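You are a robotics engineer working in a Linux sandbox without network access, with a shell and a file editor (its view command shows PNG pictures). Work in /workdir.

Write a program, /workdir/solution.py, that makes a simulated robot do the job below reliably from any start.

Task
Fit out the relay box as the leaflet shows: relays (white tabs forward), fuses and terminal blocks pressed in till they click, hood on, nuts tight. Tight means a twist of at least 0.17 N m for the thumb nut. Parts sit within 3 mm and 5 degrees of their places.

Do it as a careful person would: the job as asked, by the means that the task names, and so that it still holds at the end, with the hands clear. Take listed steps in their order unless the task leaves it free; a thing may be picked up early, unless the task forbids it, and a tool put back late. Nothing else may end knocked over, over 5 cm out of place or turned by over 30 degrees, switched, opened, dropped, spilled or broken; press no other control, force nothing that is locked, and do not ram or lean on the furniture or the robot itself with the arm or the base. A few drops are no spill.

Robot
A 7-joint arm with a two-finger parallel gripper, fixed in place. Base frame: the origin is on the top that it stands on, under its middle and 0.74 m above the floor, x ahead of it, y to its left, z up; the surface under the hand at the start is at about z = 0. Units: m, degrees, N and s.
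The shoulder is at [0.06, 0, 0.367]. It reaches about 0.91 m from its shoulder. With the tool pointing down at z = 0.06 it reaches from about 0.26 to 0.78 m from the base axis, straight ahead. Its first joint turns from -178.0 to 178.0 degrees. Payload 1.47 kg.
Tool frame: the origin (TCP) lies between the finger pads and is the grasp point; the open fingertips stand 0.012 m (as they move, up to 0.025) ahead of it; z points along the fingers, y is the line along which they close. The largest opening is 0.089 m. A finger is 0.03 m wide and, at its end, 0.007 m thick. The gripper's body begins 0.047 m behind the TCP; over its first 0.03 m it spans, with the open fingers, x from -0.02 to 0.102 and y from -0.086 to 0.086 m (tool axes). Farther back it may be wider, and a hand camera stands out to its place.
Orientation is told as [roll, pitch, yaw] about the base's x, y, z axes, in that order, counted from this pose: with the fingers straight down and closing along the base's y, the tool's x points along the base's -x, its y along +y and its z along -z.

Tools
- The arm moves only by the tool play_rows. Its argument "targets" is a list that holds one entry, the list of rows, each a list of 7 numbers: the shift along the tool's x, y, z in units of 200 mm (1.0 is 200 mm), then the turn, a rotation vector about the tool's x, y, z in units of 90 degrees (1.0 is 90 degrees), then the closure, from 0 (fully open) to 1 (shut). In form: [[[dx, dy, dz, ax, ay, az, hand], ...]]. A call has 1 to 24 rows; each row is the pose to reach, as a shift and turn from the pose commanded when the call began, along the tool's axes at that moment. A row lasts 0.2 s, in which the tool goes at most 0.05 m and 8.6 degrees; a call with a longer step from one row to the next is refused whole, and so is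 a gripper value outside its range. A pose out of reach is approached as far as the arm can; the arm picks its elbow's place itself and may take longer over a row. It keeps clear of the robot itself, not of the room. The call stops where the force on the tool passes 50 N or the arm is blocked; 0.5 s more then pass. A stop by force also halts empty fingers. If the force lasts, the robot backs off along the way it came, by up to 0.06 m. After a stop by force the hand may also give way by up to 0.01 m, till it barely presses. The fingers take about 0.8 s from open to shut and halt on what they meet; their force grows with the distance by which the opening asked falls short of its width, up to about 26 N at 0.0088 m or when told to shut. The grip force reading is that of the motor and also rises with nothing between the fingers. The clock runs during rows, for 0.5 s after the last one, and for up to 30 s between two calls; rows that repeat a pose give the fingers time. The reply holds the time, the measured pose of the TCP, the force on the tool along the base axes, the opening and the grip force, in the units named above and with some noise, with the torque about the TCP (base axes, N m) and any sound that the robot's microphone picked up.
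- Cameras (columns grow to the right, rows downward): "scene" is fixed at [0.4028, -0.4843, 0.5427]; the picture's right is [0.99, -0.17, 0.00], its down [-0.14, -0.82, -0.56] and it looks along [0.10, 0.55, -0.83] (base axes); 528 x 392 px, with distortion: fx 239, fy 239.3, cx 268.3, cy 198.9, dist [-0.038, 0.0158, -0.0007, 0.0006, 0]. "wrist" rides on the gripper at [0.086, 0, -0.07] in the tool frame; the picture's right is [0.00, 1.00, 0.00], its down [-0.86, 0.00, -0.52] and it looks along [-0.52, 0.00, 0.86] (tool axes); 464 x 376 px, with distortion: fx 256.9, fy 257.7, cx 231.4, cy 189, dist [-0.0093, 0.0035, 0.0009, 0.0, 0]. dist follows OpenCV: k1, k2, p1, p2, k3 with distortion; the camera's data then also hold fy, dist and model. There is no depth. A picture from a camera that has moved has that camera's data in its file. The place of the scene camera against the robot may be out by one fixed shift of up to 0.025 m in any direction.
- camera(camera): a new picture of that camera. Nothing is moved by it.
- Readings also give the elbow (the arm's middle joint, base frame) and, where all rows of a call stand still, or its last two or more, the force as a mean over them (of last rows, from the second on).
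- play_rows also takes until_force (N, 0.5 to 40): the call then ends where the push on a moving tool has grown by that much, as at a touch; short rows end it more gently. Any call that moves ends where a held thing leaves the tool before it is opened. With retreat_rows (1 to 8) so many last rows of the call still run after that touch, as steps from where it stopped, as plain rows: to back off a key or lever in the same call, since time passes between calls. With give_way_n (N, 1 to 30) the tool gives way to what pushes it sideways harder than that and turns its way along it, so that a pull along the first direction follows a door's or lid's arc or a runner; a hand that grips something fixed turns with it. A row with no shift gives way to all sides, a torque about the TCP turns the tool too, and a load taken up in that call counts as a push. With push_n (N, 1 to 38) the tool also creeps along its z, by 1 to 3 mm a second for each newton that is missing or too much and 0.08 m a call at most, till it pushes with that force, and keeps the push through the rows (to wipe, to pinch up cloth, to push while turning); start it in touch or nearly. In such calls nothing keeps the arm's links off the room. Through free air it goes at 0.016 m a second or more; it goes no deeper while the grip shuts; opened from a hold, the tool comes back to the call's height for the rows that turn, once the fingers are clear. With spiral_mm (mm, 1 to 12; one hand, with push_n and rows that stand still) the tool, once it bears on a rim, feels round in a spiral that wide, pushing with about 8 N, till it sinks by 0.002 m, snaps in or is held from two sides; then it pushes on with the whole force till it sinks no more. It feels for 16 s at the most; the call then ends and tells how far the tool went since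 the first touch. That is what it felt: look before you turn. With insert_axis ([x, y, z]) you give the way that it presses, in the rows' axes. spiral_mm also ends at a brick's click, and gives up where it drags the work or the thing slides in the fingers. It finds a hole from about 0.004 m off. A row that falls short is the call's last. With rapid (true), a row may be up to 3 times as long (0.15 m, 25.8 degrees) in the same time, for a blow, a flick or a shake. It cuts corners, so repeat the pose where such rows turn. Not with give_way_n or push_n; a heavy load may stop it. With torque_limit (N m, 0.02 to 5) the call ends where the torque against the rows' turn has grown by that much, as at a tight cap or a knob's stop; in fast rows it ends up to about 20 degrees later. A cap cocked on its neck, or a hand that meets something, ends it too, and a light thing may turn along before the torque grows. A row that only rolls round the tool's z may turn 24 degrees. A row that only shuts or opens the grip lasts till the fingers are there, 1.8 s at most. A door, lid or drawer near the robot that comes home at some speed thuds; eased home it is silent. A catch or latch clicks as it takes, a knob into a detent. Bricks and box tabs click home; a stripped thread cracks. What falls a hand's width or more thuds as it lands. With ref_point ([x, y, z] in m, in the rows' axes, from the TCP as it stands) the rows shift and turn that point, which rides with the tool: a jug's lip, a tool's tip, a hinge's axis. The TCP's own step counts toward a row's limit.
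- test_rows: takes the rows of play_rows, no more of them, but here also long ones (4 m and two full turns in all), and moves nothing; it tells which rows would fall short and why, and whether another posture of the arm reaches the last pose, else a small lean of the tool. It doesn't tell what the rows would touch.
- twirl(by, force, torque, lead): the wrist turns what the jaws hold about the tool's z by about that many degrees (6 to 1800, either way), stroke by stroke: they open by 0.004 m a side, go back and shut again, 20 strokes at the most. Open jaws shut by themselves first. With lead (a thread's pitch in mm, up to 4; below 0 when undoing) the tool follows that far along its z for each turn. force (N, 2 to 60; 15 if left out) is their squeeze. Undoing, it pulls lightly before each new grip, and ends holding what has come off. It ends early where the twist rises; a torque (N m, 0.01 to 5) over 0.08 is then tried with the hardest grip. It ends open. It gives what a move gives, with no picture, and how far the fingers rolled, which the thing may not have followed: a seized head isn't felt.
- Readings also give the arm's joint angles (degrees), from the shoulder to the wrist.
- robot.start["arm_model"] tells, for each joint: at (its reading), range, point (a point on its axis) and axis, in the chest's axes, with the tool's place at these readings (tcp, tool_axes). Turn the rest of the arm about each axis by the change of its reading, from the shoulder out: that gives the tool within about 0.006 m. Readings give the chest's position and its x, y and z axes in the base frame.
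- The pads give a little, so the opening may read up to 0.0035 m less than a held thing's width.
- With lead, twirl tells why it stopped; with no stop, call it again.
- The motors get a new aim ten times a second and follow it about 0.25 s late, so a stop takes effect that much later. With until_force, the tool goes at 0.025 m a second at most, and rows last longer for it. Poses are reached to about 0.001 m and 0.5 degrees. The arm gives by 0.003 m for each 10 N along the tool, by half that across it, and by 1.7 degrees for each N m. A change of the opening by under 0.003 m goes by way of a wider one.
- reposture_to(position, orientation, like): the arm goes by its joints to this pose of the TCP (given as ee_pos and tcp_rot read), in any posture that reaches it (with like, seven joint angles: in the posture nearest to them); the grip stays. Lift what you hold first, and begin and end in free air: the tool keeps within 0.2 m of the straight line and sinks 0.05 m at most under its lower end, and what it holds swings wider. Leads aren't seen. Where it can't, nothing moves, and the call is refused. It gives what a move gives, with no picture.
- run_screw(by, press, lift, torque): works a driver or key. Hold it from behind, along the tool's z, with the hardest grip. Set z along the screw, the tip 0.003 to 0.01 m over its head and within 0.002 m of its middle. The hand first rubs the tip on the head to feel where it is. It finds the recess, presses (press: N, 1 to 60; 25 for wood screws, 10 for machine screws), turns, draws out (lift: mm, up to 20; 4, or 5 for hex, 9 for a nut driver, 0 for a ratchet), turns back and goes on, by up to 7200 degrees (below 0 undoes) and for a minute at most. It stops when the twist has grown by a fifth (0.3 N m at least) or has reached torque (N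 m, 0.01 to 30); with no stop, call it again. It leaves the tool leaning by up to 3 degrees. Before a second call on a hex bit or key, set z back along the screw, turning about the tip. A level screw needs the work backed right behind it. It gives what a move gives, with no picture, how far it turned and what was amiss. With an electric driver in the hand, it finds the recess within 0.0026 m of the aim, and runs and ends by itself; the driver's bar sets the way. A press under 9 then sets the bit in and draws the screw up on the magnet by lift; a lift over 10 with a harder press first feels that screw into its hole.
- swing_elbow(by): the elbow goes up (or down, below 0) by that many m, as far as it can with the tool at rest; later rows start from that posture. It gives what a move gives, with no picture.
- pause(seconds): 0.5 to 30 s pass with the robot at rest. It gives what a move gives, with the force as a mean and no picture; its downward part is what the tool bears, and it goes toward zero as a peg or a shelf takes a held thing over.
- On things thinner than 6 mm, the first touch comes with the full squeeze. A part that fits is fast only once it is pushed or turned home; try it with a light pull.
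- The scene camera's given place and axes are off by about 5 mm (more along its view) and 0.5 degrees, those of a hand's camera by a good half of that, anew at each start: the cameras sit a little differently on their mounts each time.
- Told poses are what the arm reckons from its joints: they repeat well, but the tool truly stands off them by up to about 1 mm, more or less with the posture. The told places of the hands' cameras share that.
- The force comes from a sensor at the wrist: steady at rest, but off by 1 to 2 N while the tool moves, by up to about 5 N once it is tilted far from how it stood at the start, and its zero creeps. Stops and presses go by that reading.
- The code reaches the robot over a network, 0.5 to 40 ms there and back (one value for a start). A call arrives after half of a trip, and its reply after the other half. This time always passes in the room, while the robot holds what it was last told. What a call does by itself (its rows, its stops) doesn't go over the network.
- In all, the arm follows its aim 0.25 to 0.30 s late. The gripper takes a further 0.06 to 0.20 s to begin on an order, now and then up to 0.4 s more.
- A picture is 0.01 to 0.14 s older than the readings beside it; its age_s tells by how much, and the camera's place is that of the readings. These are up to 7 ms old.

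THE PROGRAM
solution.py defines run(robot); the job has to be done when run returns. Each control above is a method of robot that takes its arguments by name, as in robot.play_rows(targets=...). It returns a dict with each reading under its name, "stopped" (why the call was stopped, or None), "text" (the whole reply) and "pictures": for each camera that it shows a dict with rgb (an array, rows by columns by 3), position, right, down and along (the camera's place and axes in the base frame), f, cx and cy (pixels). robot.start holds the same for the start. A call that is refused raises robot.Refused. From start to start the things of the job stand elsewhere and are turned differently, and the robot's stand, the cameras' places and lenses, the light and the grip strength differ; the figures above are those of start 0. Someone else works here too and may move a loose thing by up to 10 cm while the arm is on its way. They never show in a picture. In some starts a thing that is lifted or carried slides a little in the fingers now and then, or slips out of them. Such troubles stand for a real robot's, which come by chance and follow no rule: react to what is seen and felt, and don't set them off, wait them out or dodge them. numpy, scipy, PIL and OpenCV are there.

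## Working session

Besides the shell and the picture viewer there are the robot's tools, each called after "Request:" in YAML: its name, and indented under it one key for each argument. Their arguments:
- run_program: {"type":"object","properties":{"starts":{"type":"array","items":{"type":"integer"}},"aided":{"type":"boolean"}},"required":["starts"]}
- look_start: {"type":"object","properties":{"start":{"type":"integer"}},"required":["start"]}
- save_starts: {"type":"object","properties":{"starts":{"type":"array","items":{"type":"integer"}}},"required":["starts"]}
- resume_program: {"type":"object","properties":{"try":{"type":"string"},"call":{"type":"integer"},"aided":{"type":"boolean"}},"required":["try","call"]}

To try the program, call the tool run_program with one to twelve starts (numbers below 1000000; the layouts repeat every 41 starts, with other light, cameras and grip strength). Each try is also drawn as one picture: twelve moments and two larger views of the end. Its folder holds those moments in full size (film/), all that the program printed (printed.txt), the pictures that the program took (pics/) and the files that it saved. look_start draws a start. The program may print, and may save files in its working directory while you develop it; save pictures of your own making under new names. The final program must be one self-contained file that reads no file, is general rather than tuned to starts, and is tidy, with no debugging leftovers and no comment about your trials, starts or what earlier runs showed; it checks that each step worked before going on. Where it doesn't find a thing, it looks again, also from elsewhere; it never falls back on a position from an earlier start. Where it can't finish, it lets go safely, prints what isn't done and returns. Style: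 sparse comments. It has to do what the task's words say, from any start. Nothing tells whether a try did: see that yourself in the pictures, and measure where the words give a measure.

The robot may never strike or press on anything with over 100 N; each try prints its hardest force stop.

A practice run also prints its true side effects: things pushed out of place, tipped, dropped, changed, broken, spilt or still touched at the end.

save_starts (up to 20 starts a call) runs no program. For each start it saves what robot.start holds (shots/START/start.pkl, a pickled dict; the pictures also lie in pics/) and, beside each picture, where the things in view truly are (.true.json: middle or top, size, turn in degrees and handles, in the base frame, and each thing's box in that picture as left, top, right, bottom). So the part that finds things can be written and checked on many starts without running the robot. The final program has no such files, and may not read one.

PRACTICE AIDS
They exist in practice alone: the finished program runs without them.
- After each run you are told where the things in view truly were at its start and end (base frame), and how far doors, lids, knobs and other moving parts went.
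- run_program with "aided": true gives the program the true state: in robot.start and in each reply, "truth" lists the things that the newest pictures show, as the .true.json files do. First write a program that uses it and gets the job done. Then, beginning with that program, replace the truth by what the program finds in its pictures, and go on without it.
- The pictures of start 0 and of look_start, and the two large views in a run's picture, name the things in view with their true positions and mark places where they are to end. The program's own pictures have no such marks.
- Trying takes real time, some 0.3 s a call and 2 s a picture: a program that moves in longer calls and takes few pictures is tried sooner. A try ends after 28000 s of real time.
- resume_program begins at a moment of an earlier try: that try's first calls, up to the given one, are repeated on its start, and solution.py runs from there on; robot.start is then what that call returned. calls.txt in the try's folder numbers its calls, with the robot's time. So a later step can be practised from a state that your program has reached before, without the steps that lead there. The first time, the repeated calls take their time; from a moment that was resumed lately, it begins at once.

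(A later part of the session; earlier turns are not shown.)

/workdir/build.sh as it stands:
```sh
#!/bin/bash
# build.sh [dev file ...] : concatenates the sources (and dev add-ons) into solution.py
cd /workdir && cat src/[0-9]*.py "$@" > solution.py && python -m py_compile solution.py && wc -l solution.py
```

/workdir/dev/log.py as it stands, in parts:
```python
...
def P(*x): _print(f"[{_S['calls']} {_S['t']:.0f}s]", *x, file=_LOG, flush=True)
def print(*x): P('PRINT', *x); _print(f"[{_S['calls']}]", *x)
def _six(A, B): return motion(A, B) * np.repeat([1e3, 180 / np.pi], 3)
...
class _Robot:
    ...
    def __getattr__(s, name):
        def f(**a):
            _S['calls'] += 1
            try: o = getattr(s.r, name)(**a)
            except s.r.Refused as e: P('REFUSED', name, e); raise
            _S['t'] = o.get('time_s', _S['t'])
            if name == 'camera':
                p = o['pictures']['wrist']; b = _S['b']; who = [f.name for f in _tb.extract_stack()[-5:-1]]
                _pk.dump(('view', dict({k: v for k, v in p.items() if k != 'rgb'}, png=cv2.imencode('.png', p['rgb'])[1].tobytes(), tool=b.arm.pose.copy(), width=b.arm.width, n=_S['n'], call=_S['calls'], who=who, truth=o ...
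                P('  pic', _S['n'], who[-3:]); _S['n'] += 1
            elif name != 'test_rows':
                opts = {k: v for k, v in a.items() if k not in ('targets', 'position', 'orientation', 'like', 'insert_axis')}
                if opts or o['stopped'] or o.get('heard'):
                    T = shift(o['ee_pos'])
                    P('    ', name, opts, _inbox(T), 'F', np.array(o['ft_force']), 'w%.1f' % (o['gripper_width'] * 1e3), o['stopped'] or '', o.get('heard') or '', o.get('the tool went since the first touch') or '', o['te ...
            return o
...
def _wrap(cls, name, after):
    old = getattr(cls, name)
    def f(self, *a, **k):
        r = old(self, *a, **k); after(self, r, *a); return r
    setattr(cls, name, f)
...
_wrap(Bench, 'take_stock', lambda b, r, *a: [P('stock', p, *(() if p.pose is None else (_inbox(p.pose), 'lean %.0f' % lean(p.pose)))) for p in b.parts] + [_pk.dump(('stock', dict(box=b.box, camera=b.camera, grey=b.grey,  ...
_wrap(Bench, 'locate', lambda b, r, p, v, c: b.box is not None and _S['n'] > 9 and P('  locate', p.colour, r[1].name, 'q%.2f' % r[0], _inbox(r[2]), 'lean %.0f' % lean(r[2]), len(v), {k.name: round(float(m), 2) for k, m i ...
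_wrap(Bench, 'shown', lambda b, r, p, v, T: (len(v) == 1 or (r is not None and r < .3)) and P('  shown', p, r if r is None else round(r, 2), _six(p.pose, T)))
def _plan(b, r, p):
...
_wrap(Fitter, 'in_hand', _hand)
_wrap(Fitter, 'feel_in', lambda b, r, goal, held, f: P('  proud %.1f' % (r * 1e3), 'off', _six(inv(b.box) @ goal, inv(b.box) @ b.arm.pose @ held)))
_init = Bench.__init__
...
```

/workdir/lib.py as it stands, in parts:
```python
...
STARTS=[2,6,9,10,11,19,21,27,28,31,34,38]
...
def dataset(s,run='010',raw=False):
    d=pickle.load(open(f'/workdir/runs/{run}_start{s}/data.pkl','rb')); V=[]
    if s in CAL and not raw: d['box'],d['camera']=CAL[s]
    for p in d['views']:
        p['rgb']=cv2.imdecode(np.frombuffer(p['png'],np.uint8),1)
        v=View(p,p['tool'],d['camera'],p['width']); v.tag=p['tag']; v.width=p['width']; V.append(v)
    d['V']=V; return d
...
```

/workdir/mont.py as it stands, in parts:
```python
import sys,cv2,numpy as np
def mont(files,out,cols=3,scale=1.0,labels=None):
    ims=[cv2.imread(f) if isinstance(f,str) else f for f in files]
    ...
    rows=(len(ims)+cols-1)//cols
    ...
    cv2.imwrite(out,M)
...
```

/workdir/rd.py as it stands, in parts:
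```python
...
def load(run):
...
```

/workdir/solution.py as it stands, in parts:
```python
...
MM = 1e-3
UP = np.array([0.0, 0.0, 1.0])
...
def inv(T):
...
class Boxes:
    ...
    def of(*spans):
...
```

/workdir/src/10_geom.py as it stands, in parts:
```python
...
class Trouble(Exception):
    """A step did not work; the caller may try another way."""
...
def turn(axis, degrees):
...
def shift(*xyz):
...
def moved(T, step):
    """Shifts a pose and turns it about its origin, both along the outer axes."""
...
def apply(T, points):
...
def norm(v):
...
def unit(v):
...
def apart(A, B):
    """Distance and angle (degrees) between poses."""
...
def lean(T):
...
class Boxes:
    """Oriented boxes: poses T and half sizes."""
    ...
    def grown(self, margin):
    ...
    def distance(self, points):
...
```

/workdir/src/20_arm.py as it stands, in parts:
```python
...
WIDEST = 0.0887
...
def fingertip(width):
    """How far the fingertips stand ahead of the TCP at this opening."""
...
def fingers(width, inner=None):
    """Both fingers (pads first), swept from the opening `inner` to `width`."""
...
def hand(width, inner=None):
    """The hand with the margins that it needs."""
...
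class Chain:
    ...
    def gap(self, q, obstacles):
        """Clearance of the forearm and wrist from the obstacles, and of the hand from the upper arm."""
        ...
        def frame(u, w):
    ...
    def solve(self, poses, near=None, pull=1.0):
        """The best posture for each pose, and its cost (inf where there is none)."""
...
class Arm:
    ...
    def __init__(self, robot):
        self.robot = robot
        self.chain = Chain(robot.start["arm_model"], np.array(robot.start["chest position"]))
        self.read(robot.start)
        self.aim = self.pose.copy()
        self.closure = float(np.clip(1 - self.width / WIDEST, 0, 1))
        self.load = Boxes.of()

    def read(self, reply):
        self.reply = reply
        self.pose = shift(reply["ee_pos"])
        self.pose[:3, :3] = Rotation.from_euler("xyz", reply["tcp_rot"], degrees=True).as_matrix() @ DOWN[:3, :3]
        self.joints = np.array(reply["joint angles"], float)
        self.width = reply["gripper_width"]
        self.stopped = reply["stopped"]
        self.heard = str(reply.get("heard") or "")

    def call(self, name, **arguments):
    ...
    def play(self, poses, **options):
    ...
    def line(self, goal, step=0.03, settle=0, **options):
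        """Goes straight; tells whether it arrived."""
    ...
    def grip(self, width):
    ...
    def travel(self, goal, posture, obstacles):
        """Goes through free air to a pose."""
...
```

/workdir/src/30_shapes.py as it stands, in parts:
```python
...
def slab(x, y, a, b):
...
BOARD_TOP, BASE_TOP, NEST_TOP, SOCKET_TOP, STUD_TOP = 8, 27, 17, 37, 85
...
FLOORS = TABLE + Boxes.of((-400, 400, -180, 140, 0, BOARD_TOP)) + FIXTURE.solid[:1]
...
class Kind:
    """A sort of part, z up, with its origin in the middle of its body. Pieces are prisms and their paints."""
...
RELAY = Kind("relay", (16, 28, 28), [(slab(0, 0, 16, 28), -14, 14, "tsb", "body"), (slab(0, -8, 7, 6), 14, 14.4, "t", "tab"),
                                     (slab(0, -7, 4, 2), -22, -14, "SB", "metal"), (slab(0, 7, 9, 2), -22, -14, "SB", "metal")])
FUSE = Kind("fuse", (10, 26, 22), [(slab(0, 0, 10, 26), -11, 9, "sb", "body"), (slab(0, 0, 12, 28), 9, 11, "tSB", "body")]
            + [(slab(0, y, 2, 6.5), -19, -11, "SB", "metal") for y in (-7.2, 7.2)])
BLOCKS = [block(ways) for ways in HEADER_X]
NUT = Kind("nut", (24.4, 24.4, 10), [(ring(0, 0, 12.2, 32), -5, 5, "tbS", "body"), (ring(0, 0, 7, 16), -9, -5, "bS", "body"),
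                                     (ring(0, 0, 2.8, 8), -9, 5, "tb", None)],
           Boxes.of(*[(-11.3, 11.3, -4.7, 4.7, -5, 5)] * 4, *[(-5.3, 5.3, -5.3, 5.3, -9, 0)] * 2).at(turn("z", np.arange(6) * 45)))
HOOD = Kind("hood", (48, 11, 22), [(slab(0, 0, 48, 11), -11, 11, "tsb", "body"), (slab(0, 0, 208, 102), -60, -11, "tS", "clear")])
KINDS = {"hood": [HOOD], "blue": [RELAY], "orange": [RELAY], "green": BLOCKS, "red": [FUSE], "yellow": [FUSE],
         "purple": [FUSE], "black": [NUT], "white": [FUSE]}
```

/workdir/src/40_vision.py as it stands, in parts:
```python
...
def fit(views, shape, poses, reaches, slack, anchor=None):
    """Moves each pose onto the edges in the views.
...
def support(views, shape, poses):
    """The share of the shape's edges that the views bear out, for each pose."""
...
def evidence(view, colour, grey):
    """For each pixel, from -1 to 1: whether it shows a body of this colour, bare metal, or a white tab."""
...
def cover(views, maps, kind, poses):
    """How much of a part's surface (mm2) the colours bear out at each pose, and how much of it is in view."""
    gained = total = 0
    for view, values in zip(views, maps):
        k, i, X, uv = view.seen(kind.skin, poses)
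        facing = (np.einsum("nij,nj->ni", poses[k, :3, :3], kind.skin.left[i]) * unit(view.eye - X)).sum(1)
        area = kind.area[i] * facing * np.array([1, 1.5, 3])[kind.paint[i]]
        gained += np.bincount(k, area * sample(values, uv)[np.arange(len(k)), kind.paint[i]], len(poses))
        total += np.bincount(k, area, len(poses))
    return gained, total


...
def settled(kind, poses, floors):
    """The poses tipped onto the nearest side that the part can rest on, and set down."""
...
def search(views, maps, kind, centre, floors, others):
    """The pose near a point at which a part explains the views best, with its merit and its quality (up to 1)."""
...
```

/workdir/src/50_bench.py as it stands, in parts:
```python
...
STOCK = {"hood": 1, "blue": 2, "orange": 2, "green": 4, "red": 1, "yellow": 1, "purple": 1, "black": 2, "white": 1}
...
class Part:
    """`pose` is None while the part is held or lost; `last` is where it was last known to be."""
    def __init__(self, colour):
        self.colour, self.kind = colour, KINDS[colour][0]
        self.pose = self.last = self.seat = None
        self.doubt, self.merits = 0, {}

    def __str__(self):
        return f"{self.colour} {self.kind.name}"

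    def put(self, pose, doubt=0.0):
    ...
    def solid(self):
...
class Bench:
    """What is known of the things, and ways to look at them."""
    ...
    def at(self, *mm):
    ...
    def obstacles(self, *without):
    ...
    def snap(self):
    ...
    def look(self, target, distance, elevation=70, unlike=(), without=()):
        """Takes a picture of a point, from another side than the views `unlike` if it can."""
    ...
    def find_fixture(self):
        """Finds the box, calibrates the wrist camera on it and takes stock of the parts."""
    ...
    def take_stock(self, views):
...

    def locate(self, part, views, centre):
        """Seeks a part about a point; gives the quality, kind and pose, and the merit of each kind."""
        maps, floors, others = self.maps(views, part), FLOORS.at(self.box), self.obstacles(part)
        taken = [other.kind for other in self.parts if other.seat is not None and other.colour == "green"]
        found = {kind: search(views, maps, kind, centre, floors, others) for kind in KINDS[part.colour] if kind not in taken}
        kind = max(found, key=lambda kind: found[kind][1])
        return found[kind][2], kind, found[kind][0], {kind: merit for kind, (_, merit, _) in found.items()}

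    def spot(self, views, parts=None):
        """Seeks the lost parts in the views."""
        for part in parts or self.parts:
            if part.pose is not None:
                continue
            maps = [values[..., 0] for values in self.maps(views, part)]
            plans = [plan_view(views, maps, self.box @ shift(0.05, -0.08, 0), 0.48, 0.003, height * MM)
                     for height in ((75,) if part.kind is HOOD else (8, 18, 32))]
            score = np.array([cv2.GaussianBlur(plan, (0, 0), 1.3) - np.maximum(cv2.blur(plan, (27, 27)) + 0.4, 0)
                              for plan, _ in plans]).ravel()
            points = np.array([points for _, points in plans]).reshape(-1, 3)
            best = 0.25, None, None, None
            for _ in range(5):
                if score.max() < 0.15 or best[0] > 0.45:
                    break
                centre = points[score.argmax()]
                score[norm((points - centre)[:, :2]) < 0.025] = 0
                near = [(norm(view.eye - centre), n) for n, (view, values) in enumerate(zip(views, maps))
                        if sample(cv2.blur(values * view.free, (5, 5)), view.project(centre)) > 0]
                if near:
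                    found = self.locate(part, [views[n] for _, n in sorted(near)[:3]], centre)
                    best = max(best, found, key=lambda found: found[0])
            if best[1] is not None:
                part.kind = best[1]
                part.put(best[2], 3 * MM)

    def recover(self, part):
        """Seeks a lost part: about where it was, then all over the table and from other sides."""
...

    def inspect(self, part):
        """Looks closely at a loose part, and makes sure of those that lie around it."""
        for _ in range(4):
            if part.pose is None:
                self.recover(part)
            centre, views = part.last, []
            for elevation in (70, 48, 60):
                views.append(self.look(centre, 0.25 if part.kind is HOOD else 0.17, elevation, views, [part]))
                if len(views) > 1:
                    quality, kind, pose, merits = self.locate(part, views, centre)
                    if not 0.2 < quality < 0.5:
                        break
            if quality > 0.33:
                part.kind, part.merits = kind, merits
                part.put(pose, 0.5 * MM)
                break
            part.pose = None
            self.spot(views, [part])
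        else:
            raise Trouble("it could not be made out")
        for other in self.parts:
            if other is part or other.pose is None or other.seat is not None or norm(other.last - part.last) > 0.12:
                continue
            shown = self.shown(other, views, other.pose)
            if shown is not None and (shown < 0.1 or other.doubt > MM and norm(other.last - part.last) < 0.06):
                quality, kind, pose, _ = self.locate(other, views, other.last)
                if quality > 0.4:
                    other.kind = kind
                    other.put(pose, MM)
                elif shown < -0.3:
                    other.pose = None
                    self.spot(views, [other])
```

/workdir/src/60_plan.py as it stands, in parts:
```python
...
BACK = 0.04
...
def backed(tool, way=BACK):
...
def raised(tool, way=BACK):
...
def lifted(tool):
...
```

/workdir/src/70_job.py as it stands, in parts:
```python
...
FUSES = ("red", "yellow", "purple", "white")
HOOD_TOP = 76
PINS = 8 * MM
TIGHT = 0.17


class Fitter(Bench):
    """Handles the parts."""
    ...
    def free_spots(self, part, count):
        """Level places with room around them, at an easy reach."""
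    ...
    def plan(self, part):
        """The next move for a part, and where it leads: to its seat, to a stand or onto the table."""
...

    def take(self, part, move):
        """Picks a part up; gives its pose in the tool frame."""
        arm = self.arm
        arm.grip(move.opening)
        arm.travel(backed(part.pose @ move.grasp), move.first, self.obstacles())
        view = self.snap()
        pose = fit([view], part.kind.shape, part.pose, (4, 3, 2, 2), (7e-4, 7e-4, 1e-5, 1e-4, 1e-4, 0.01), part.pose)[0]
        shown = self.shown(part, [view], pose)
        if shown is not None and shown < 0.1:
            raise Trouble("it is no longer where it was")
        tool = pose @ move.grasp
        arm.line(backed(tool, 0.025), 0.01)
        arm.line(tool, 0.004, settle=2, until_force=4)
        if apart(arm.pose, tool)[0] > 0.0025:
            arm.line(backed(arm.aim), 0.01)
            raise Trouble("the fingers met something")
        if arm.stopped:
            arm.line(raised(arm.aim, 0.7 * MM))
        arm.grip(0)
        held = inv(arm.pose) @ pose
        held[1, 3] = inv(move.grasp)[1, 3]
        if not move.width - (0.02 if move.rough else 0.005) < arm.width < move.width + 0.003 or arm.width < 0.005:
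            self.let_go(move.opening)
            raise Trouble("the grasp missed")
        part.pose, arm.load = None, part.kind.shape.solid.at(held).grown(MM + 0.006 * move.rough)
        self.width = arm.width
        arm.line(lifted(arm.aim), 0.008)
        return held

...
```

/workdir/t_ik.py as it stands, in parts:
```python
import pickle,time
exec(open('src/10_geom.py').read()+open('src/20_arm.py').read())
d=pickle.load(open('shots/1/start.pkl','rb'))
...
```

```bash
cd /workdir; cp -r src src_old1; python - <<'E'
import re
def sub(f,a,b):
    s=open(f).read(); assert s.count(a)==1,(f,a,s.count(a)); open(f,'w').write(s.replace(a,b))
sub('src/30_shapes.py','''HOOD = Kind("hood", (48, 11, 22), [(slab(0, 0, 48, 11), -11, 11, "tsb", "body"), (slab(0, 0, 208, 102), -60, -11, "tS", "clear")])''',
'''HOOD = Kind("hood", (48, 12, 24), [(slab(0, 0, 48, 11), -11, 11, "tsb", "body"), (slab(0, 0, 208, 102), -59, -13, "tS", "clear")],
            Boxes.of((-25, 25, -6, 6, -12, 12), (-104, 104, -51, 51, -59, -12)))''')
sub('src/20_arm.py','''        self.heard = str(reply.get("heard") or "")''','''        self.heard += str(reply.get("heard") or "")''')
sub('src/20_arm.py','''        self.robot = robot
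        self.chain''','''        self.robot, self.heard = robot, ""
        self.chain''')
s=open('src/50_bench.py').read()
a=s.index('    def locate('); b=s.index('    def spot(')
s=s[:a]+'''    def locate(self, part, views, centre):
        """Seeks a part about a point; gives the quality, kind and pose."""
        maps, floors, others = self.maps(views, part), FLOORS.at(self.box), self.obstacles(part)
        taken = [other.kind for other in self.parts if other.seat is not None and other.colour == "green"]
        found = []
        for _ in range(3):
            found += [(*search(views, maps, kind, centre, floors, others), kind) for kind in KINDS[part.colour] if kind not in taken]
            pose, _, quality, kind = max(found, key=lambda one: one[1])
            if quality < 0.15 or norm(pose[:3, 3] - centre) < (0.012 if quality > 0.6 else 0.006):
                break
            centre = pose[:3, 3]
        return quality, kind, pose

'''+s[b:]
s=s.replace('best = 0.25, None, None, None','best = 0.25, None, None')
s=s.replace('''        self.pose = self.last = self.seat = None
        self.doubt, self.merits = 0, {}
''','''        self.pose = self.last = self.seat = self.missed = None
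        self.doubt = 0
''')
s=s.replace('''        return f"{self.colour} {self.kind.name}"''','''        name = self.kind.name
        return "hood" if self.kind is HOOD else f"{name}-way block" if self.kind in BLOCKS else f"{self.colour} {name}"''')
a=s.index('    def inspect(')
s=s[:a]+'''    def inspect(self, part):
        """Looks closely at a loose part, and makes sure of those that lie around it."""
        for attempt in range(4):
            if part.pose is None:
                self.recover(part)
            centre, views = part.last, []
            for elevation in (70, 48, 60):
                views.append(self.look(centre, 0.25 if part.kind is HOOD else 0.17, elevation, views, [part]))
                if len(views) > 1:
                    quality, kind, pose = self.locate(part, views, centre)
                    if not 0.2 < quality < 0.52:
                        break
            if quality > (0.45, 0.4, 0.33, 0.33)[attempt] and (norm(pose[:3, 3] - centre) < 0.02 or attempt == 3):
                part.kind = kind
                part.put(pose, 0.5 * MM)
                break
            part.pose = None
            self.spot(views, [part])
        else:
            raise Trouble("it could not be made out")
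        for other in self.parts:
            if other is part or other.pose is None or other.seat is not None:
                continue
            way = other.solid().distance(part.last).min()
            shown = self.shown(other, views, other.pose) if way < 0.2 else None
            if shown is not None and (shown < 0.1 or other.doubt > MM and way < 0.045):
                quality, kind, pose = self.locate(other, views, other.last)
                if quality > 0.45:
                    other.kind = kind
                    other.put(pose, MM)
                elif shown < -0.3 and quality < 0.25:
                    other.pose = None
                    self.spot(views, [other])
'''
open('src/50_bench.py','w').write(s)

s=open('src/70_job.py').read()
s=s.replace('HOOD_TOP = 76\nPINS = 8 * MM\nTIGHT = 0.17\n','HOOD_TOP = 75\nPINS = 8 * MM\n')
a=s.index('    def take(')
s=s[:a]+'''    def confirm(self, part):
        """A last look at a part, from just before the grasp; gives its pose."""
        view, shape = self.snap(), part.kind.shape
        pose = fit([view], shape, part.pose, (4, 3, 2, 2), (5e-4, 5e-4, 1e-5, 1e-4, 1e-4, 0.01), part.pose)[0]
        shown = self.shown(part, [view], pose)
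        if shown is not None and support([view], shape, pose)[0] + 0.3 * shown < 0.42:
            again = part.missed is not None and norm(part.missed - part.last) < 0.003
            part.missed = part.last
            if not again:
                raise Trouble("it is no longer where it was")
            return part.pose
        return pose

    def take(self, part, move):
        """Picks a part up; gives its pose in the tool frame."""
        arm = self.arm
        arm.grip(move.opening)
        arm.travel(backed(part.pose @ move.grasp), move.first, self.obstacles())
        pose = self.confirm(part)
        tool = pose @ move.grasp
        arm.line(backed(tool, 0.025), 0.01)
        arm.line(tool, 0.004, settle=2, until_force=4)
        if apart(arm.pose, tool)[0] > 0.0025:
            arm.line(backed(arm.aim), 0.01)
            raise Trouble("the fingers met something")
        if arm.stopped:
            arm.line(raised(arm.aim, 0.7 * MM))
        arm.grip(0)
        held = inv(arm.pose) @ pose
        held[1, 3] = inv(move.grasp)[1, 3]
        if not move.width - (0.02 if move.rough else 0.005) < arm.width < move.width + 0.003 or arm.width < 0.005:
            self.let_go(move.opening)
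            raise Trouble("the grasp missed")
        part.pose, arm.load = None, part.kind.shape.solid.at(held).grown(MM + 0.006 * move.rough)
        arm.line(lifted(arm.aim), 0.008)
        self.check_hold()
        return held

    def holding(self):
        return len(self.arm.load.T) > 0 and self.arm.closure == 1 and self.arm.width > 0.004

    def check_hold(self):
        if self.arm.stopped and self.holding():
            self.arm.call("pause", seconds=0.8)
        if not self.holding():
            raise Trouble("it slipped out of the fingers")

    def let_go(self, opening):
        arm = self.arm
        arm.grip(opening)
        arm.load = Boxes.of()
        arm.line(backed(arm.aim), 0.01)

    def in_hand(self, part, held):
        """Looks whether a part has slid between the fingers; gives its pose in the tool frame."""
        self.check_hold()
        view, kind = self.snap(), part.kind
        view.T, maps = self.camera, [evidence(view, part.colour, self.grey)]
        slides = np.array(list(product(range(-6, 7, 3), [0], range(-6, 10, 3), [0], range(-24, 25, 8), [0])))
        starts = moved(np.repeat(held[None], len(slides), 0), slides * np.repeat([MM, np.pi / 180], 3))
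        poses = fit([view], kind.shape, starts, (5, 4, 3, 2, 1.5), (0.001, 0.0003, 0.001, 0.01, 0.04, 0.005), starts)
        gained, total = cover([view], maps, kind, poses)
        way, angle = apart(poses, held)
        merit = support([view], kind.shape, poses) + gained / (total.max() + 50) / 2 - way * 12 - angle / 250
        pose, ray = poses[merit.argmax()], unit(held[:3, 3] - view.eye)
        slide = (pose - held)[:3, 3]
        if norm(np.cross(slide, ray)) < 0.9 * MM and angle[merit.argmax()] < 3.5:
            return held
        return shift(-ray * 1.8 * MM) @ pose

    def lower(self, part, goal, held, height):
        """Brings a held part to a height over its goal."""
        arm = self.arm
        arm.load = part.kind.shape.solid.at(held).grown(MM)
        arm.line(raised(goal @ inv(held), height + 0.012), 0.01)
        self.check_hold()
        arm.line(raised(goal @ inv(held), height), 0.003, settle=1, until_force=3)

    def proud(self, goal, held):
        return (self.arm.pose @ held)[2, 3] - goal[2, 3]

    def feel_in(self, force):
        """Feels a held part into its hole, and pushes."""
        arm = self.arm
        arm.play([arm.aim] * 3, push_n=force, spiral_mm=4, insert_axis=(-arm.aim[2, :3]).tolist())

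    def set_down(self, part, move, held):
        arm = self.arm
        self.lower(part, move.goal, held, 0.004 + 0.008 * move.rough)
        if not arm.stopped:
            arm.line(raised(move.goal @ inv(held), -0.002), 0.001, until_force=2)
        part.put(settled(part.kind, (arm.pose @ held)[None], FLOORS.at(self.box))[0], 3 * MM)
        self.let_go(move.opening)

    def slip_on(self, part, move, held, depth, force):
        """Sets a held part into a nest or over the studs; feels round only where it bears on a rim."""
        arm, goal = self.arm, move.goal
        for attempt in range(3):
            self.lower(part, goal, held, depth + 3 * MM)
            if not arm.stopped:
                arm.line(raised(goal @ inv(held), -2.5 * MM), 0.002, until_force=3)
            self.check_hold()
            if self.proud(goal, held) > 3 * MM:
                self.feel_in(force)
            if self.proud(goal, held) < 3 * MM and apart(arm.pose @ held, goal)[0] < 5 * MM:
                part.put(goal, MM)
                return self.let_go(move.opening)
            arm.line(raised(arm.aim, 0.025), 0.01)
            held = self.in_hand(part, held)
        raise Trouble("it would not go on")

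    def plug_in(self, part, move, held):
        """Presses a held part into its socket till it clicks."""
        arm, goal = self.arm, move.goal
        for force in (25, 30, 30):
            arm.heard = ""
            self.lower(part, goal, held, PINS + 2 * MM)
            self.check_hold()
            self.feel_in(force)
            if "snap" in arm.heard:
                self.fitted(part, goal)
                return self.let_go(move.opening)
            held = self.in_hand(part, held)
            if force > 25 and self.proud(goal, held) < PINS - 3 * MM:
                part.put(arm.pose @ held, MM)
                self.let_go(move.opening)
                return self.press_home(part, move)
            arm.line(raised(arm.aim, 0.025), 0.01)
            held = self.in_hand(part, held)
        raise Trouble("it would not click in")

    def press_home(self, part, move):
        """Presses on a part that stands in its socket, with the shut fingers."""
        arm, tool = self.arm, move.goal @ move.grasp
        tool[:3, 3] = move.goal[:3, 3] + (part.kind.half[2] + fingertip(0)) * UP
        arm.line(raised(tool, 0.02), 0.01)
        arm.grip(0)
        arm.line(raised(tool, PINS + 2 * MM), 0.005)
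        arm.play([arm.aim] * 20, push_n=36)
        proud = arm.pose[2, 3] - tool[2, 3]
        arm.line(raised(tool), 0.01)
        if "snap" not in arm.heard and abs(proud) > 1.2 * MM:
            raise Trouble("it would not click in")
        self.fitted(part, move.goal)

    def screw_on(self, part, move, held):
        """Sets a held nut on its stud and tightens it."""
        arm = self.arm
        self.lower(part, move.goal, held, (STUD_TOP - HOOD_TOP + 2) * MM)
        if not arm.stopped:
            arm.line(move.goal @ inv(held), 0.001, until_force=3)
        self.check_hold()
        for attempt in range(4):
            arm.call("twirl", by=1800, force=15, torque=0.25, lead=1.0)
            arm.aim, arm.closure = arm.pose.copy(), 1 - arm.width / WIDEST
            if "no stop" not in arm.reply["text"]:
                break
        self.fitted(part, move.goal)
        self.let_go(move.opening + 0.004)

    def fitted(self, part, pose):
        part.put(pose)
        part.seat = inv(self.box) @ pose

    def handle(self, part):
        """Takes a part one move nearer to its seat; tells whether its pose is then known."""
        move, where = self.plan(part)
        held = self.take(part, move)
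        clear = 0.06 if part.kind is HOOD else BACK
        self.arm.travel(raised(move.goal @ inv(held), clear), move.second, self.obstacles())
        self.check_hold()
        if not move.rough:
            held = self.in_hand(part, held)
        if where == "seat" and part.kind is HOOD:
            self.slip_on(part, move, held, (STUD_TOP - HOOD_TOP + 3) * MM, 8)
            self.fitted(part, move.goal)
        elif where == "seat":
            (self.screw_on if part.kind is NUT else self.plug_in)(part, move, held)
        elif where == "stand" and part.kind not in (NUT, HOOD):
            self.slip_on(part, move, held, PINS, 5)
            return True
        else:
            self.set_down(part, move, held)
        return False

    def abandon(self, part):
        """Leaves the hand empty and clear, after a step went wrong."""
        arm = self.arm
        if len(arm.load.T):
            part.last = (arm.pose @ arm.load.T[0])[:3, 3]
            arm.call("pause", seconds=1)
        if self.holding():
            tools = np.array([shift(spot) @ turn("z", yaw) @ shift(-arm.aim[:3, 3]) @ arm.aim
                              for spot in self.free_spots(part, 2) for yaw in range(0, 360, 30)])
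            tools[:, 2, 3] = 0.13
            postures, cost = arm.chain.solve(tools, arm.joints)
            for i in np.argsort(cost)[:6]:
                with suppress(Trouble):
                    arm.travel(tools[i], postures[i], self.obstacles())
                    break
            if self.holding():
                arm.line(raised(arm.aim, -arm.aim[2, 3]), 0.004, until_force=3)
            part.last = (arm.pose @ arm.load.T[0])[:3, 3]
            self.let_go(arm.width + 0.012)
        arm.load = Boxes.of()
        if hand(arm.width).gap(arm.aim, self.obstacles(), 0.02)[0] < 0.01:
            arm.line(lifted(arm.aim), 0.008, until_force=8)

    def install(self, part):
        known, failures = False, 0
        for _ in range(12):
            try:
                if not known:
                    self.inspect(part)
                known = self.handle(part)
            except Trouble as trouble:
                print(f"{part}: {trouble}")
                known, failures = False, failures + 1
                self.abandon(part)
            if part.seat is not None or failures == 4:
                return

    def work(self):
        self.find_fixture()
        for kinds in ([RELAY], [FUSE], BLOCKS, [HOOD], [NUT]):
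            parts = [part for part in self.parts if part.kind in kinds]
            for part in parts * 2:
                if part.seat is None:
                    self.install(part)
            if any(part.seat is None for part in parts):
                return

    def withdraw(self):
        arm = self.arm
        if self.holding():
            self.abandon(next(part for part in self.parts if part.pose is None))
        arm.line(raised(arm.aim, max(0.2 - arm.aim[2, 3], 0)), 0.02, until_force=8)


def run(robot):
    fitter = Fitter(robot)
    for step in (fitter.work, fitter.withdraw):
        try:
            step()
        except Trouble as trouble:
            print(f"Stopped: {trouble}")
    undone = [str(part) for part in fitter.parts if part.seat is None]
    print(f"Not fitted: {', '.join(undone)}" if undone else "The relay box is fitted out.")
'''
open('src/70_job.py','w').write(s)

s=open('dev/log.py').read()
s=s.replace(", len(v), {k.name: round(float(m), 2) for k, m in r[3].items()}))",", len(v), 'from %.0f' % (1e3 * norm(c - r[2][:3, 3]))))")
s=s.replace("round(r, 2), _six(p.pose, T)))","round(r, 2), 's%.2f' % support(v, p.kind.shape, T)[0], _six(p.pose, T)))")
a=s.index("_wrap(Fitter, 'feel_in'"); b=s.index('_init = ')
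s=s[:a]+"_wrap(Fitter, 'proud', lambda b, r, goal, held: P('  proud %.1f' % (r * 1e3), 'off', _six(inv(b.box) @ goal, inv(b.box) @ b.arm.pose @ held)))\n"+s[b:]
s=s.replace("o['stopped'] or '',","(o['stopped'] or '')[:75],")
open('dev/log.py','w').write(s)
E
cat > dev/lid.py <<'E'

def _lid(self):
    self.find_fixture()
    for kinds in ([HOOD], [NUT]):
        for part in [part for part in self.parts if part.kind in kinds]:
            self.install(part)
Fitter.work = _lid
E
./build.sh dev/log.py dev/lid.py
```

```text
1711 solution.py
```

Request:
run_program:
  starts: [0,7]
  aided: true

```text
start 0: the program ran to its end; ended at 20 s after 18 calls; force stops 0; side effects: none; picture: runs/013_start0/film.png
truly, at the start (base frame, m): clear hood middle [0.346, 0.17, 0.044], turned -45.0 degrees; blue relay middle [0.662, -0.035, 0.026], turned 177.0 degrees; orange relay middle [0.618, -0.335, 0.026], turned -103.0 degrees; orange relay middle [0.711, -0.156, 0.026], turned -33.0 degrees; blue relay middle [0.627, 0.019, 0.026], turned 101.0 degrees; red fuse middle [0.529, -0.373, 0.005], turned 128.0 degrees; yellow fuse middle [0.326, -0.013, 0.013], turned 62.0 degrees; purple fuse middle [0.484, -0.308, 0.005], turned 109.0 degrees; white fuse middle [0.766, -0.149, 0.013], turned -156.0 degrees; six-way terminal block middle [0.659, -0.382, 0.021], turned 41.0 degrees; three-way terminal block middle [0.566, -0.335, 0.021], turned 160.0 degrees; five-way terminal block middle [0.717, -0.33, 0.021], turned 133.0 degrees; four-way terminal block middle [0.365, -0.093, 0.021], turned 103.0 degrees; thumb nut middle [0.315, -0.101, 0.009], turned -64.0 degrees; thumb nut middle [0.274, -0.022, 0.015], turned 48.0 degrees; relay kit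 board middle [0.488, -0.035, 0.009], turned -45.0 degrees
truly, at the end (base frame, m): clear hood middle [0.346, 0.17, 0.044], turned -45.0 degrees; blue relay middle [0.662, -0.035, 0.026], turned 177.0 degrees; orange relay middle [0.618, -0.335, 0.026], turned -103.0 degrees; orange relay middle [0.711, -0.156, 0.026], turned -33.0 degrees; blue relay middle [0.627, 0.019, 0.026], turned 101.0 degrees; red fuse middle [0.529, -0.373, 0.005], turned 128.0 degrees; yellow fuse middle [0.326, -0.013, 0.013], turned 62.0 degrees; purple fuse middle [0.484, -0.308, 0.005], turned 109.0 degrees; six-way terminal block middle [0.659, -0.382, 0.021], turned 41.0 degrees; three-way terminal block middle [0.566, -0.335, 0.021], turned 160.0 degrees; five-way terminal block middle [0.717, -0.33, 0.021], turned 133.0 degrees; four-way terminal block middle [0.365, -0.093, 0.021], turned 103.0 degrees; thumb nut middle [0.315, -0.101, 0.009], turned -64.0 degrees; thumb nut middle [0.274, -0.022, 0.015], turned 48.0 degrees; address label middle [0.767, -0.464, 0.075], turned -45.0 degrees; label feeder middle [0.793, -0.438, 0.038], turned -45.0 degrees
@ (turn("z", np.arange(0, 180, 4)) if kind is HOOD else SQUARE)), rest)
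  File "solution.py", line 912, in climb
    scores = cover(views, maps, kind, poses)[0]
             ~~~~~^^^^^^^^^^^^^^^^^^^^^^^^^^
  File "solution.py", line 870, in cover
    gained += np.bincount(k, area * sample(values, uv)[np.arange(len(k)), kind.paint[i]], len(poses))
numpy._core._exceptions._UFuncOutputCastingError: Cannot cast ufunc 'add' output from dtype('float64') to dtype('int64') with casting rule 'same_kind'

start 7: the program ran to its end; ended at 22 s after 18 calls; force stops 0; side effects: none; picture: runs/013_start7/film.png
truly, at the start (base frame, m): clear hood middle [0.38, 0.011, 0.044], turned -95.0 degrees; blue relay middle [0.169, -0.138, 0.026], turned -145.0 degrees; orange relay middle [0.254, -0.595, 0.026], turned 79.0 degrees; orange relay middle [0.447, -0.415, 0.026], turned 178.0 degrees; blue relay middle [0.358, -0.543, 0.026], turned -166.0 degrees; red fuse middle [0.34, -0.363, 0.013], turned 12.0 degrees; yellow fuse middle [0.432, -0.532, 0.013], turned -23.0 degrees; purple fuse middle [0.149, -0.381, 0.009], turned 9.0 degrees; white fuse middle [0.435, -0.61, 0.013], turned 77.0 degrees; six-way terminal block middle [0.276, -0.405, 0.021], turned 68.0 degrees; three-way terminal block middle [0.115, -0.446, 0.009], turned -5.0 degrees; five-way terminal block middle [0.232, -0.29, 0.021], turned 142.0 degrees; four-way terminal block middle [0.182, -0.261, 0.021], turned -134.0 degrees; thumb nut middle [0.282, -0.066, 0.015], turned -50.0 degrees; thumb nut middle [0.24, 0.045, 0.015], turned -90.0 degrees; relay box base middle [0.34, -0.22, 0.047], turned -90.0 degrees
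truly, at the end (base frame, m): clear hood middle [0.38, 0.011, 0.044], turned -95.0 degrees; blue relay middle [0.169, -0.138, 0.026], turned -145.0 degrees; orange relay middle [0.254, -0.595, 0.026], turned 79.0 degrees; orange relay middle [0.447, -0.415, 0.026], turned 178.0 degrees; blue relay middle [0.358, -0.543, 0.026], turned -166.0 degrees; red fuse middle [0.34, -0.363, 0.013], turned 12.0 degrees; yellow fuse middle [0.432, -0.532, 0.013], turned -23.0 degrees; purple fuse middle [0.149, -0.381, 0.009], turned 9.0 degrees; white fuse middle [0.435, -0.61, 0.013], turned 77.0 degrees; six-way terminal block middle [0.276, -0.405, 0.021], turned 68.0 degrees; three-way terminal block middle [0.115, -0.446, 0.009], turned -5.0 degrees; five-way terminal block middle [0.232, -0.29, 0.021], turned 142.0 degrees; four-way terminal block middle [0.182, -0.261, 0.021], turned -134.0 degrees; thumb nut middle [0.282, -0.066, 0.015], turned -50.0 degrees; thumb nut middle [0.24, 0.045, 0.015], turned -90.0 degrees; address label middle [0.214, -0.72, 0.075], turned -90.0 degrees
@ (turn("z", np.arange(0, 180, 4)) if kind is HOOD else SQUARE)), rest)
  File "solution.py", line 912, in climb
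    scores = cover(views, maps, kind, poses)[0]
             ~~~~~^^^^^^^^^^^^^^^^^^^^^^^^^^
  File "solution.py", line 870, in cover
    gained += np.bincount(k, area * sample(values, uv)[np.arange(len(k)), kind.paint[i]], len(poses))
numpy._core._exceptions._UFuncOutputCastingError: Cannot cast ufunc 'add' output from dtype('float64') to dtype('int64') with casting rule 'same_kind'
```

```bash
cd /workdir; export OMP_NUM_THREADS=1 OPENBLAS_NUM_THREADS=1; cat > sub.py <<'E'
def sub(f,a,b):
    f=f if '/' in f else [p for p in __import__('glob').glob('/workdir/src/'+f+'*')][0]
    s=open(f).read(); assert s.count(a)==1,(f,a,s.count(a)); open(f,'w').write(s.replace(a,b))
def swap(f,a,b,new):
    f=[p for p in __import__('glob').glob('/workdir/src/'+f+'*')][0]
    s=open(f).read(); i=s.index(a); j=s.index(b,i) if b else len(s); open(f,'w').write(s[:i]+new+s[j:])
E
python - <<'E'
from sub import *
sub('30',''', "tS", "clear")],
            Boxes.of((-25, 25, -6, 6, -12, 12), (-104, 104, -51, 51, -59, -12)))''',''', "tS", "clear")])''')
sub('40','    gained = total = 0\n','    gained, total = np.zeros((2, len(poses)))\n')
E
cat > t_spot.py <<'E'
from lib import *
from multiprocessing import Pool
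cv2.setNumThreads(1)
def colour_of(n): return 'green' if 'block' in n else 'black' if 'nut' in n else 'hood' if 'hood' in n else n.split()[0]
def bench(d):
    b=Bench.__new__(Bench); b.parts=[Part(c) for c,n in STOCK.items() for _ in range(n)]; b.box=d['box']; b.camera=d['camera']; return b
W={'three':3,'four':4,'five':5,'six':6}
def one(s):
    d=dataset(s); b=bench(d); t0=time.time(); b.take_stock(d['V'][:9]); t0=time.time()-t0
    T=[t for t in d['truth'] if 'size' in t and (t['size'][0]<.05 or 'hood' in t['name'])]; out=f'{s} {t0:.0f}s '; Q=[]
    for p in b.parts:
        if p.pose is None: out+=f'| {p} LOST '; continue
        def err(pose,kind):
            P=apply(pose,kind.corners); c=(P.max(0)+P.min(0))/2
            t=min((t for t in T if colour_of(t['name'])==p.colour),key=lambda t:norm(c-t['centre'])); return t,norm(c-t['centre'])*1e3
        t,e=err(p.pose,p.kind)
        if e>6: out+=f"| far {p} e{e:.0f} "
        V=[v for v in d['V'] if isinstance(v.tag,tuple) and v.tag[0]==t['name'] and norm(np.array(v.tag[1])-t['centre'])<.002]
        if len(V)<2: continue
        q,kind,pose=b.locate(p,V,p.last); t,e=err(pose,kind); Q.append(q)
        wrong=p.colour=='green' and W[t['name'].split('-')[0]]!=kind.name
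        if e>2.5 or abs(lean(pose)-t['tilt'])>9 or q<.52 or wrong: out+=f"| {t['name']} as {kind.name} q{q:.2f} e{e:.1f} lean {lean(pose):.0f}/{t['tilt']} "
    return out+f' n{len(Q)} minq {min(Q):.2f}'
if __name__=='__main__':
    for o in Pool(2).map(one,[int(a) for a in sys.argv[1:]] or STARTS): print(o)
E
timeout 500 python t_spot.py; ./build.sh dev/log.py dev/lid.py
```

```text
2 33s | yellow fuse as fuse q0.83 e3.0 lean 87/86  n15 minq 0.69
6 36s | clear hood as hood q0.52 e2.6 lean 0/0 | thumb nut as nut q0.76 e3.2 lean 50/49  n15 minq 0.52
9 38s | red fuse as fuse q0.78 e2.6 lean 87/87 | purple fuse as fuse q0.81 e2.6 lean 90/87 | white fuse as fuse q0.84 e3.3 lean 63/64  n15 minq 0.62
10 35s  n15 minq 0.53
11 33s | blue relay as relay q0.55 e4.0 lean 53/56 | purple fuse as fuse q0.75 e2.6 lean 87/87  n14 minq 0.55
19 36s | red fuse as fuse q0.67 e3.9 lean 90/82 | yellow fuse as fuse q0.50 e2.2 lean 87/87 | purple fuse as fuse q0.77 e3.2 lean 87/87 | white fuse as fuse q0.75 e3.7 lean 64/64  n15 minq 0.50
21 30s | orange relay as relay q0.53 e3.0 lean 59/59 | red fuse as fuse q0.79 e2.7 lean 100/98  n15 minq 0.53
27 33s | yellow fuse as fuse q0.75 e2.6 lean 87/87  n15 minq 0.68
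28 36s | purple fuse as fuse q0.79 e2.6 lean 87/87  n15 minq 0.62
31 36s | thumb nut as nut q0.80 e2.8 lean 52/52  n15 minq 0.56
34 33s | five-way terminal block as 5 q0.80 e2.6 lean 0/0 | red fuse as fuse q0.79 e2.7 lean 87/87  n15 minq 0.64
38 30s | four-way terminal block as 3 q0.76 e2.3 lean 177/0 | red fuse as fuse q0.80 e2.5 lean 87/87  n15 minq 0.63
1710 solution.py
```

Request:
run_program:
  starts: [0,7]
  aided: true

```text
start 0: the program ran to its end; ended at 552 s after 300 calls; force stops 0; side effects: none; picture: runs/014_start0/film.png
truly, at the start (base frame, m): clear hood middle [0.346, 0.17, 0.044], turned -45.0 degrees; blue relay middle [0.662, -0.035, 0.026], turned 177.0 degrees; orange relay middle [0.618, -0.335, 0.026], turned -103.0 degrees; orange relay middle [0.711, -0.156, 0.026], turned -33.0 degrees; blue relay middle [0.627, 0.019, 0.026], turned 101.0 degrees; red fuse middle [0.529, -0.373, 0.005], turned 128.0 degrees; yellow fuse middle [0.326, -0.013, 0.013], turned 62.0 degrees; purple fuse middle [0.484, -0.308, 0.005], turned 109.0 degrees; white fuse middle [0.766, -0.149, 0.013], turned -156.0 degrees; six-way terminal block middle [0.659, -0.382, 0.021], turned 41.0 degrees; three-way terminal block middle [0.566, -0.335, 0.021], turned 160.0 degrees; five-way terminal block middle [0.717, -0.33, 0.021], turned 133.0 degrees; four-way terminal block middle [0.365, -0.093, 0.021], turned 103.0 degrees; thumb nut middle [0.315, -0.101, 0.009], turned -64.0 degrees; thumb nut middle [0.274, -0.022, 0.015], turned 48.0 degrees; relay kit board middle [0.488, -0.035, 0.009], turned -45.0 degrees
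truly, at the end (base frame, m): clear hood middle [0.515, -0.01, 0.064], turned -45.0 degrees; blue relay middle [0.662, -0.035, 0.026], turned 177.0 degrees; orange relay middle [0.618, -0.335, 0.026], turned -103.0 degrees; orange relay middle [0.711, -0.156, 0.026], turned -33.0 degrees; blue relay middle [0.627, 0.019, 0.026], turned 101.0 degrees; red fuse middle [0.529, -0.373, 0.005], turned 128.0 degrees; yellow fuse middle [0.326, -0.013, 0.013], turned 62.0 degrees; purple fuse middle [0.484, -0.308, 0.005], turned 109.0 degrees; white fuse middle [0.766, -0.149, 0.013], turned -156.0 degrees; six-way terminal block middle [0.659, -0.382, 0.021], turned 41.0 degrees; three-way terminal block middle [0.566, -0.335, 0.021], turned 160.0 degrees; five-way terminal block middle [0.717, -0.33, 0.021], turned 133.0 degrees; four-way terminal block middle [0.365, -0.093, 0.021], turned 103.0 degrees; thumb nut middle [0.452, 0.052, 0.085], turned -117.0 degrees; thumb nut middle [0.512, -0.047, 0.082], turned 48.0 degrees; relay box base middle [0.502, -0.021, 0.047], turned -45.0 degrees
[71] black nut: no clear way
[201] black nut: it could not be made out
[252] black nut: it could not be made out
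[276] black nut: it could not be made out
[300] Not fitted: blue relay, blue relay, orange relay, orange relay, 4-way block, 6-way block, 3-way block, 5-way block, red fuse, yellow fuse, purple fuse, black nut, white fuse

start 7: the program ran to its end; ended at 366 s after 195 calls; force stops 0; side effects: none; picture: runs/014_start7/film.png
truly, at the start (base frame, m): clear hood middle [0.38, 0.011, 0.044], turned -95.0 degrees; blue relay middle [0.169, -0.138, 0.026], turned -145.0 degrees; orange relay middle [0.254, -0.595, 0.026], turned 79.0 degrees; orange relay middle [0.447, -0.415, 0.026], turned 178.0 degrees; blue relay middle [0.358, -0.543, 0.026], turned -166.0 degrees; red fuse middle [0.34, -0.363, 0.013], turned 12.0 degrees; yellow fuse middle [0.432, -0.532, 0.013], turned -23.0 degrees; purple fuse middle [0.149, -0.381, 0.009], turned 9.0 degrees; white fuse middle [0.435, -0.61, 0.013], turned 77.0 degrees; six-way terminal block middle [0.276, -0.405, 0.021], turned 68.0 degrees; three-way terminal block middle [0.115, -0.446, 0.009], turned -5.0 degrees; five-way terminal block middle [0.232, -0.29, 0.021], turned 142.0 degrees; four-way terminal block middle [0.182, -0.261, 0.021], turned -134.0 degrees; thumb nut middle [0.282, -0.066, 0.015], turned -50.0 degrees; thumb nut middle [0.24, 0.045, 0.015], turned -90.0 degrees; relay box base middle [0.34, -0.22, 0.047], turned -90.0 degrees
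truly, at the end (base frame, m): clear hood middle [0.357, -0.22, 0.064], turned 90.0 degrees; blue relay middle [0.169, -0.138, 0.026], turned -145.0 degrees; orange relay middle [0.254, -0.595, 0.026], turned 79.0 degrees; orange relay middle [0.447, -0.415, 0.026], turned 178.0 degrees; blue relay middle [0.358, -0.543, 0.026], turned -166.0 degrees; red fuse middle [0.339, -0.363, 0.013], turned 12.0 degrees; yellow fuse middle [0.432, -0.532, 0.013], turned -23.0 degrees; purple fuse middle [0.149, -0.381, 0.009], turned 9.0 degrees; white fuse middle [0.435, -0.61, 0.013], turned 77.0 degrees; six-way terminal block middle [0.276, -0.405, 0.021], turned 68.0 degrees; three-way terminal block middle [0.115, -0.446, 0.009], turned -5.0 degrees; five-way terminal block middle [0.232, -0.29, 0.021], turned 142.0 degrees; four-way terminal block middle [0.182, -0.261, 0.021], turned -134.0 degrees; thumb nut middle [0.357, -0.307, 0.085], turned -162.0 degrees; relay box base middle [0.34, -0.22, 0.047], turned -90.0 degrees; relay kit board middle [0.32, -0.22, 0.009], turned -90.0 degrees
[84] black nut: no clear way
[195] Not fitted: blue relay, blue relay, orange relay, orange relay, 6-way block, 5-way block, 4-way block, 3-way block, red fuse, yellow fuse, purple fuse, white fuse
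```

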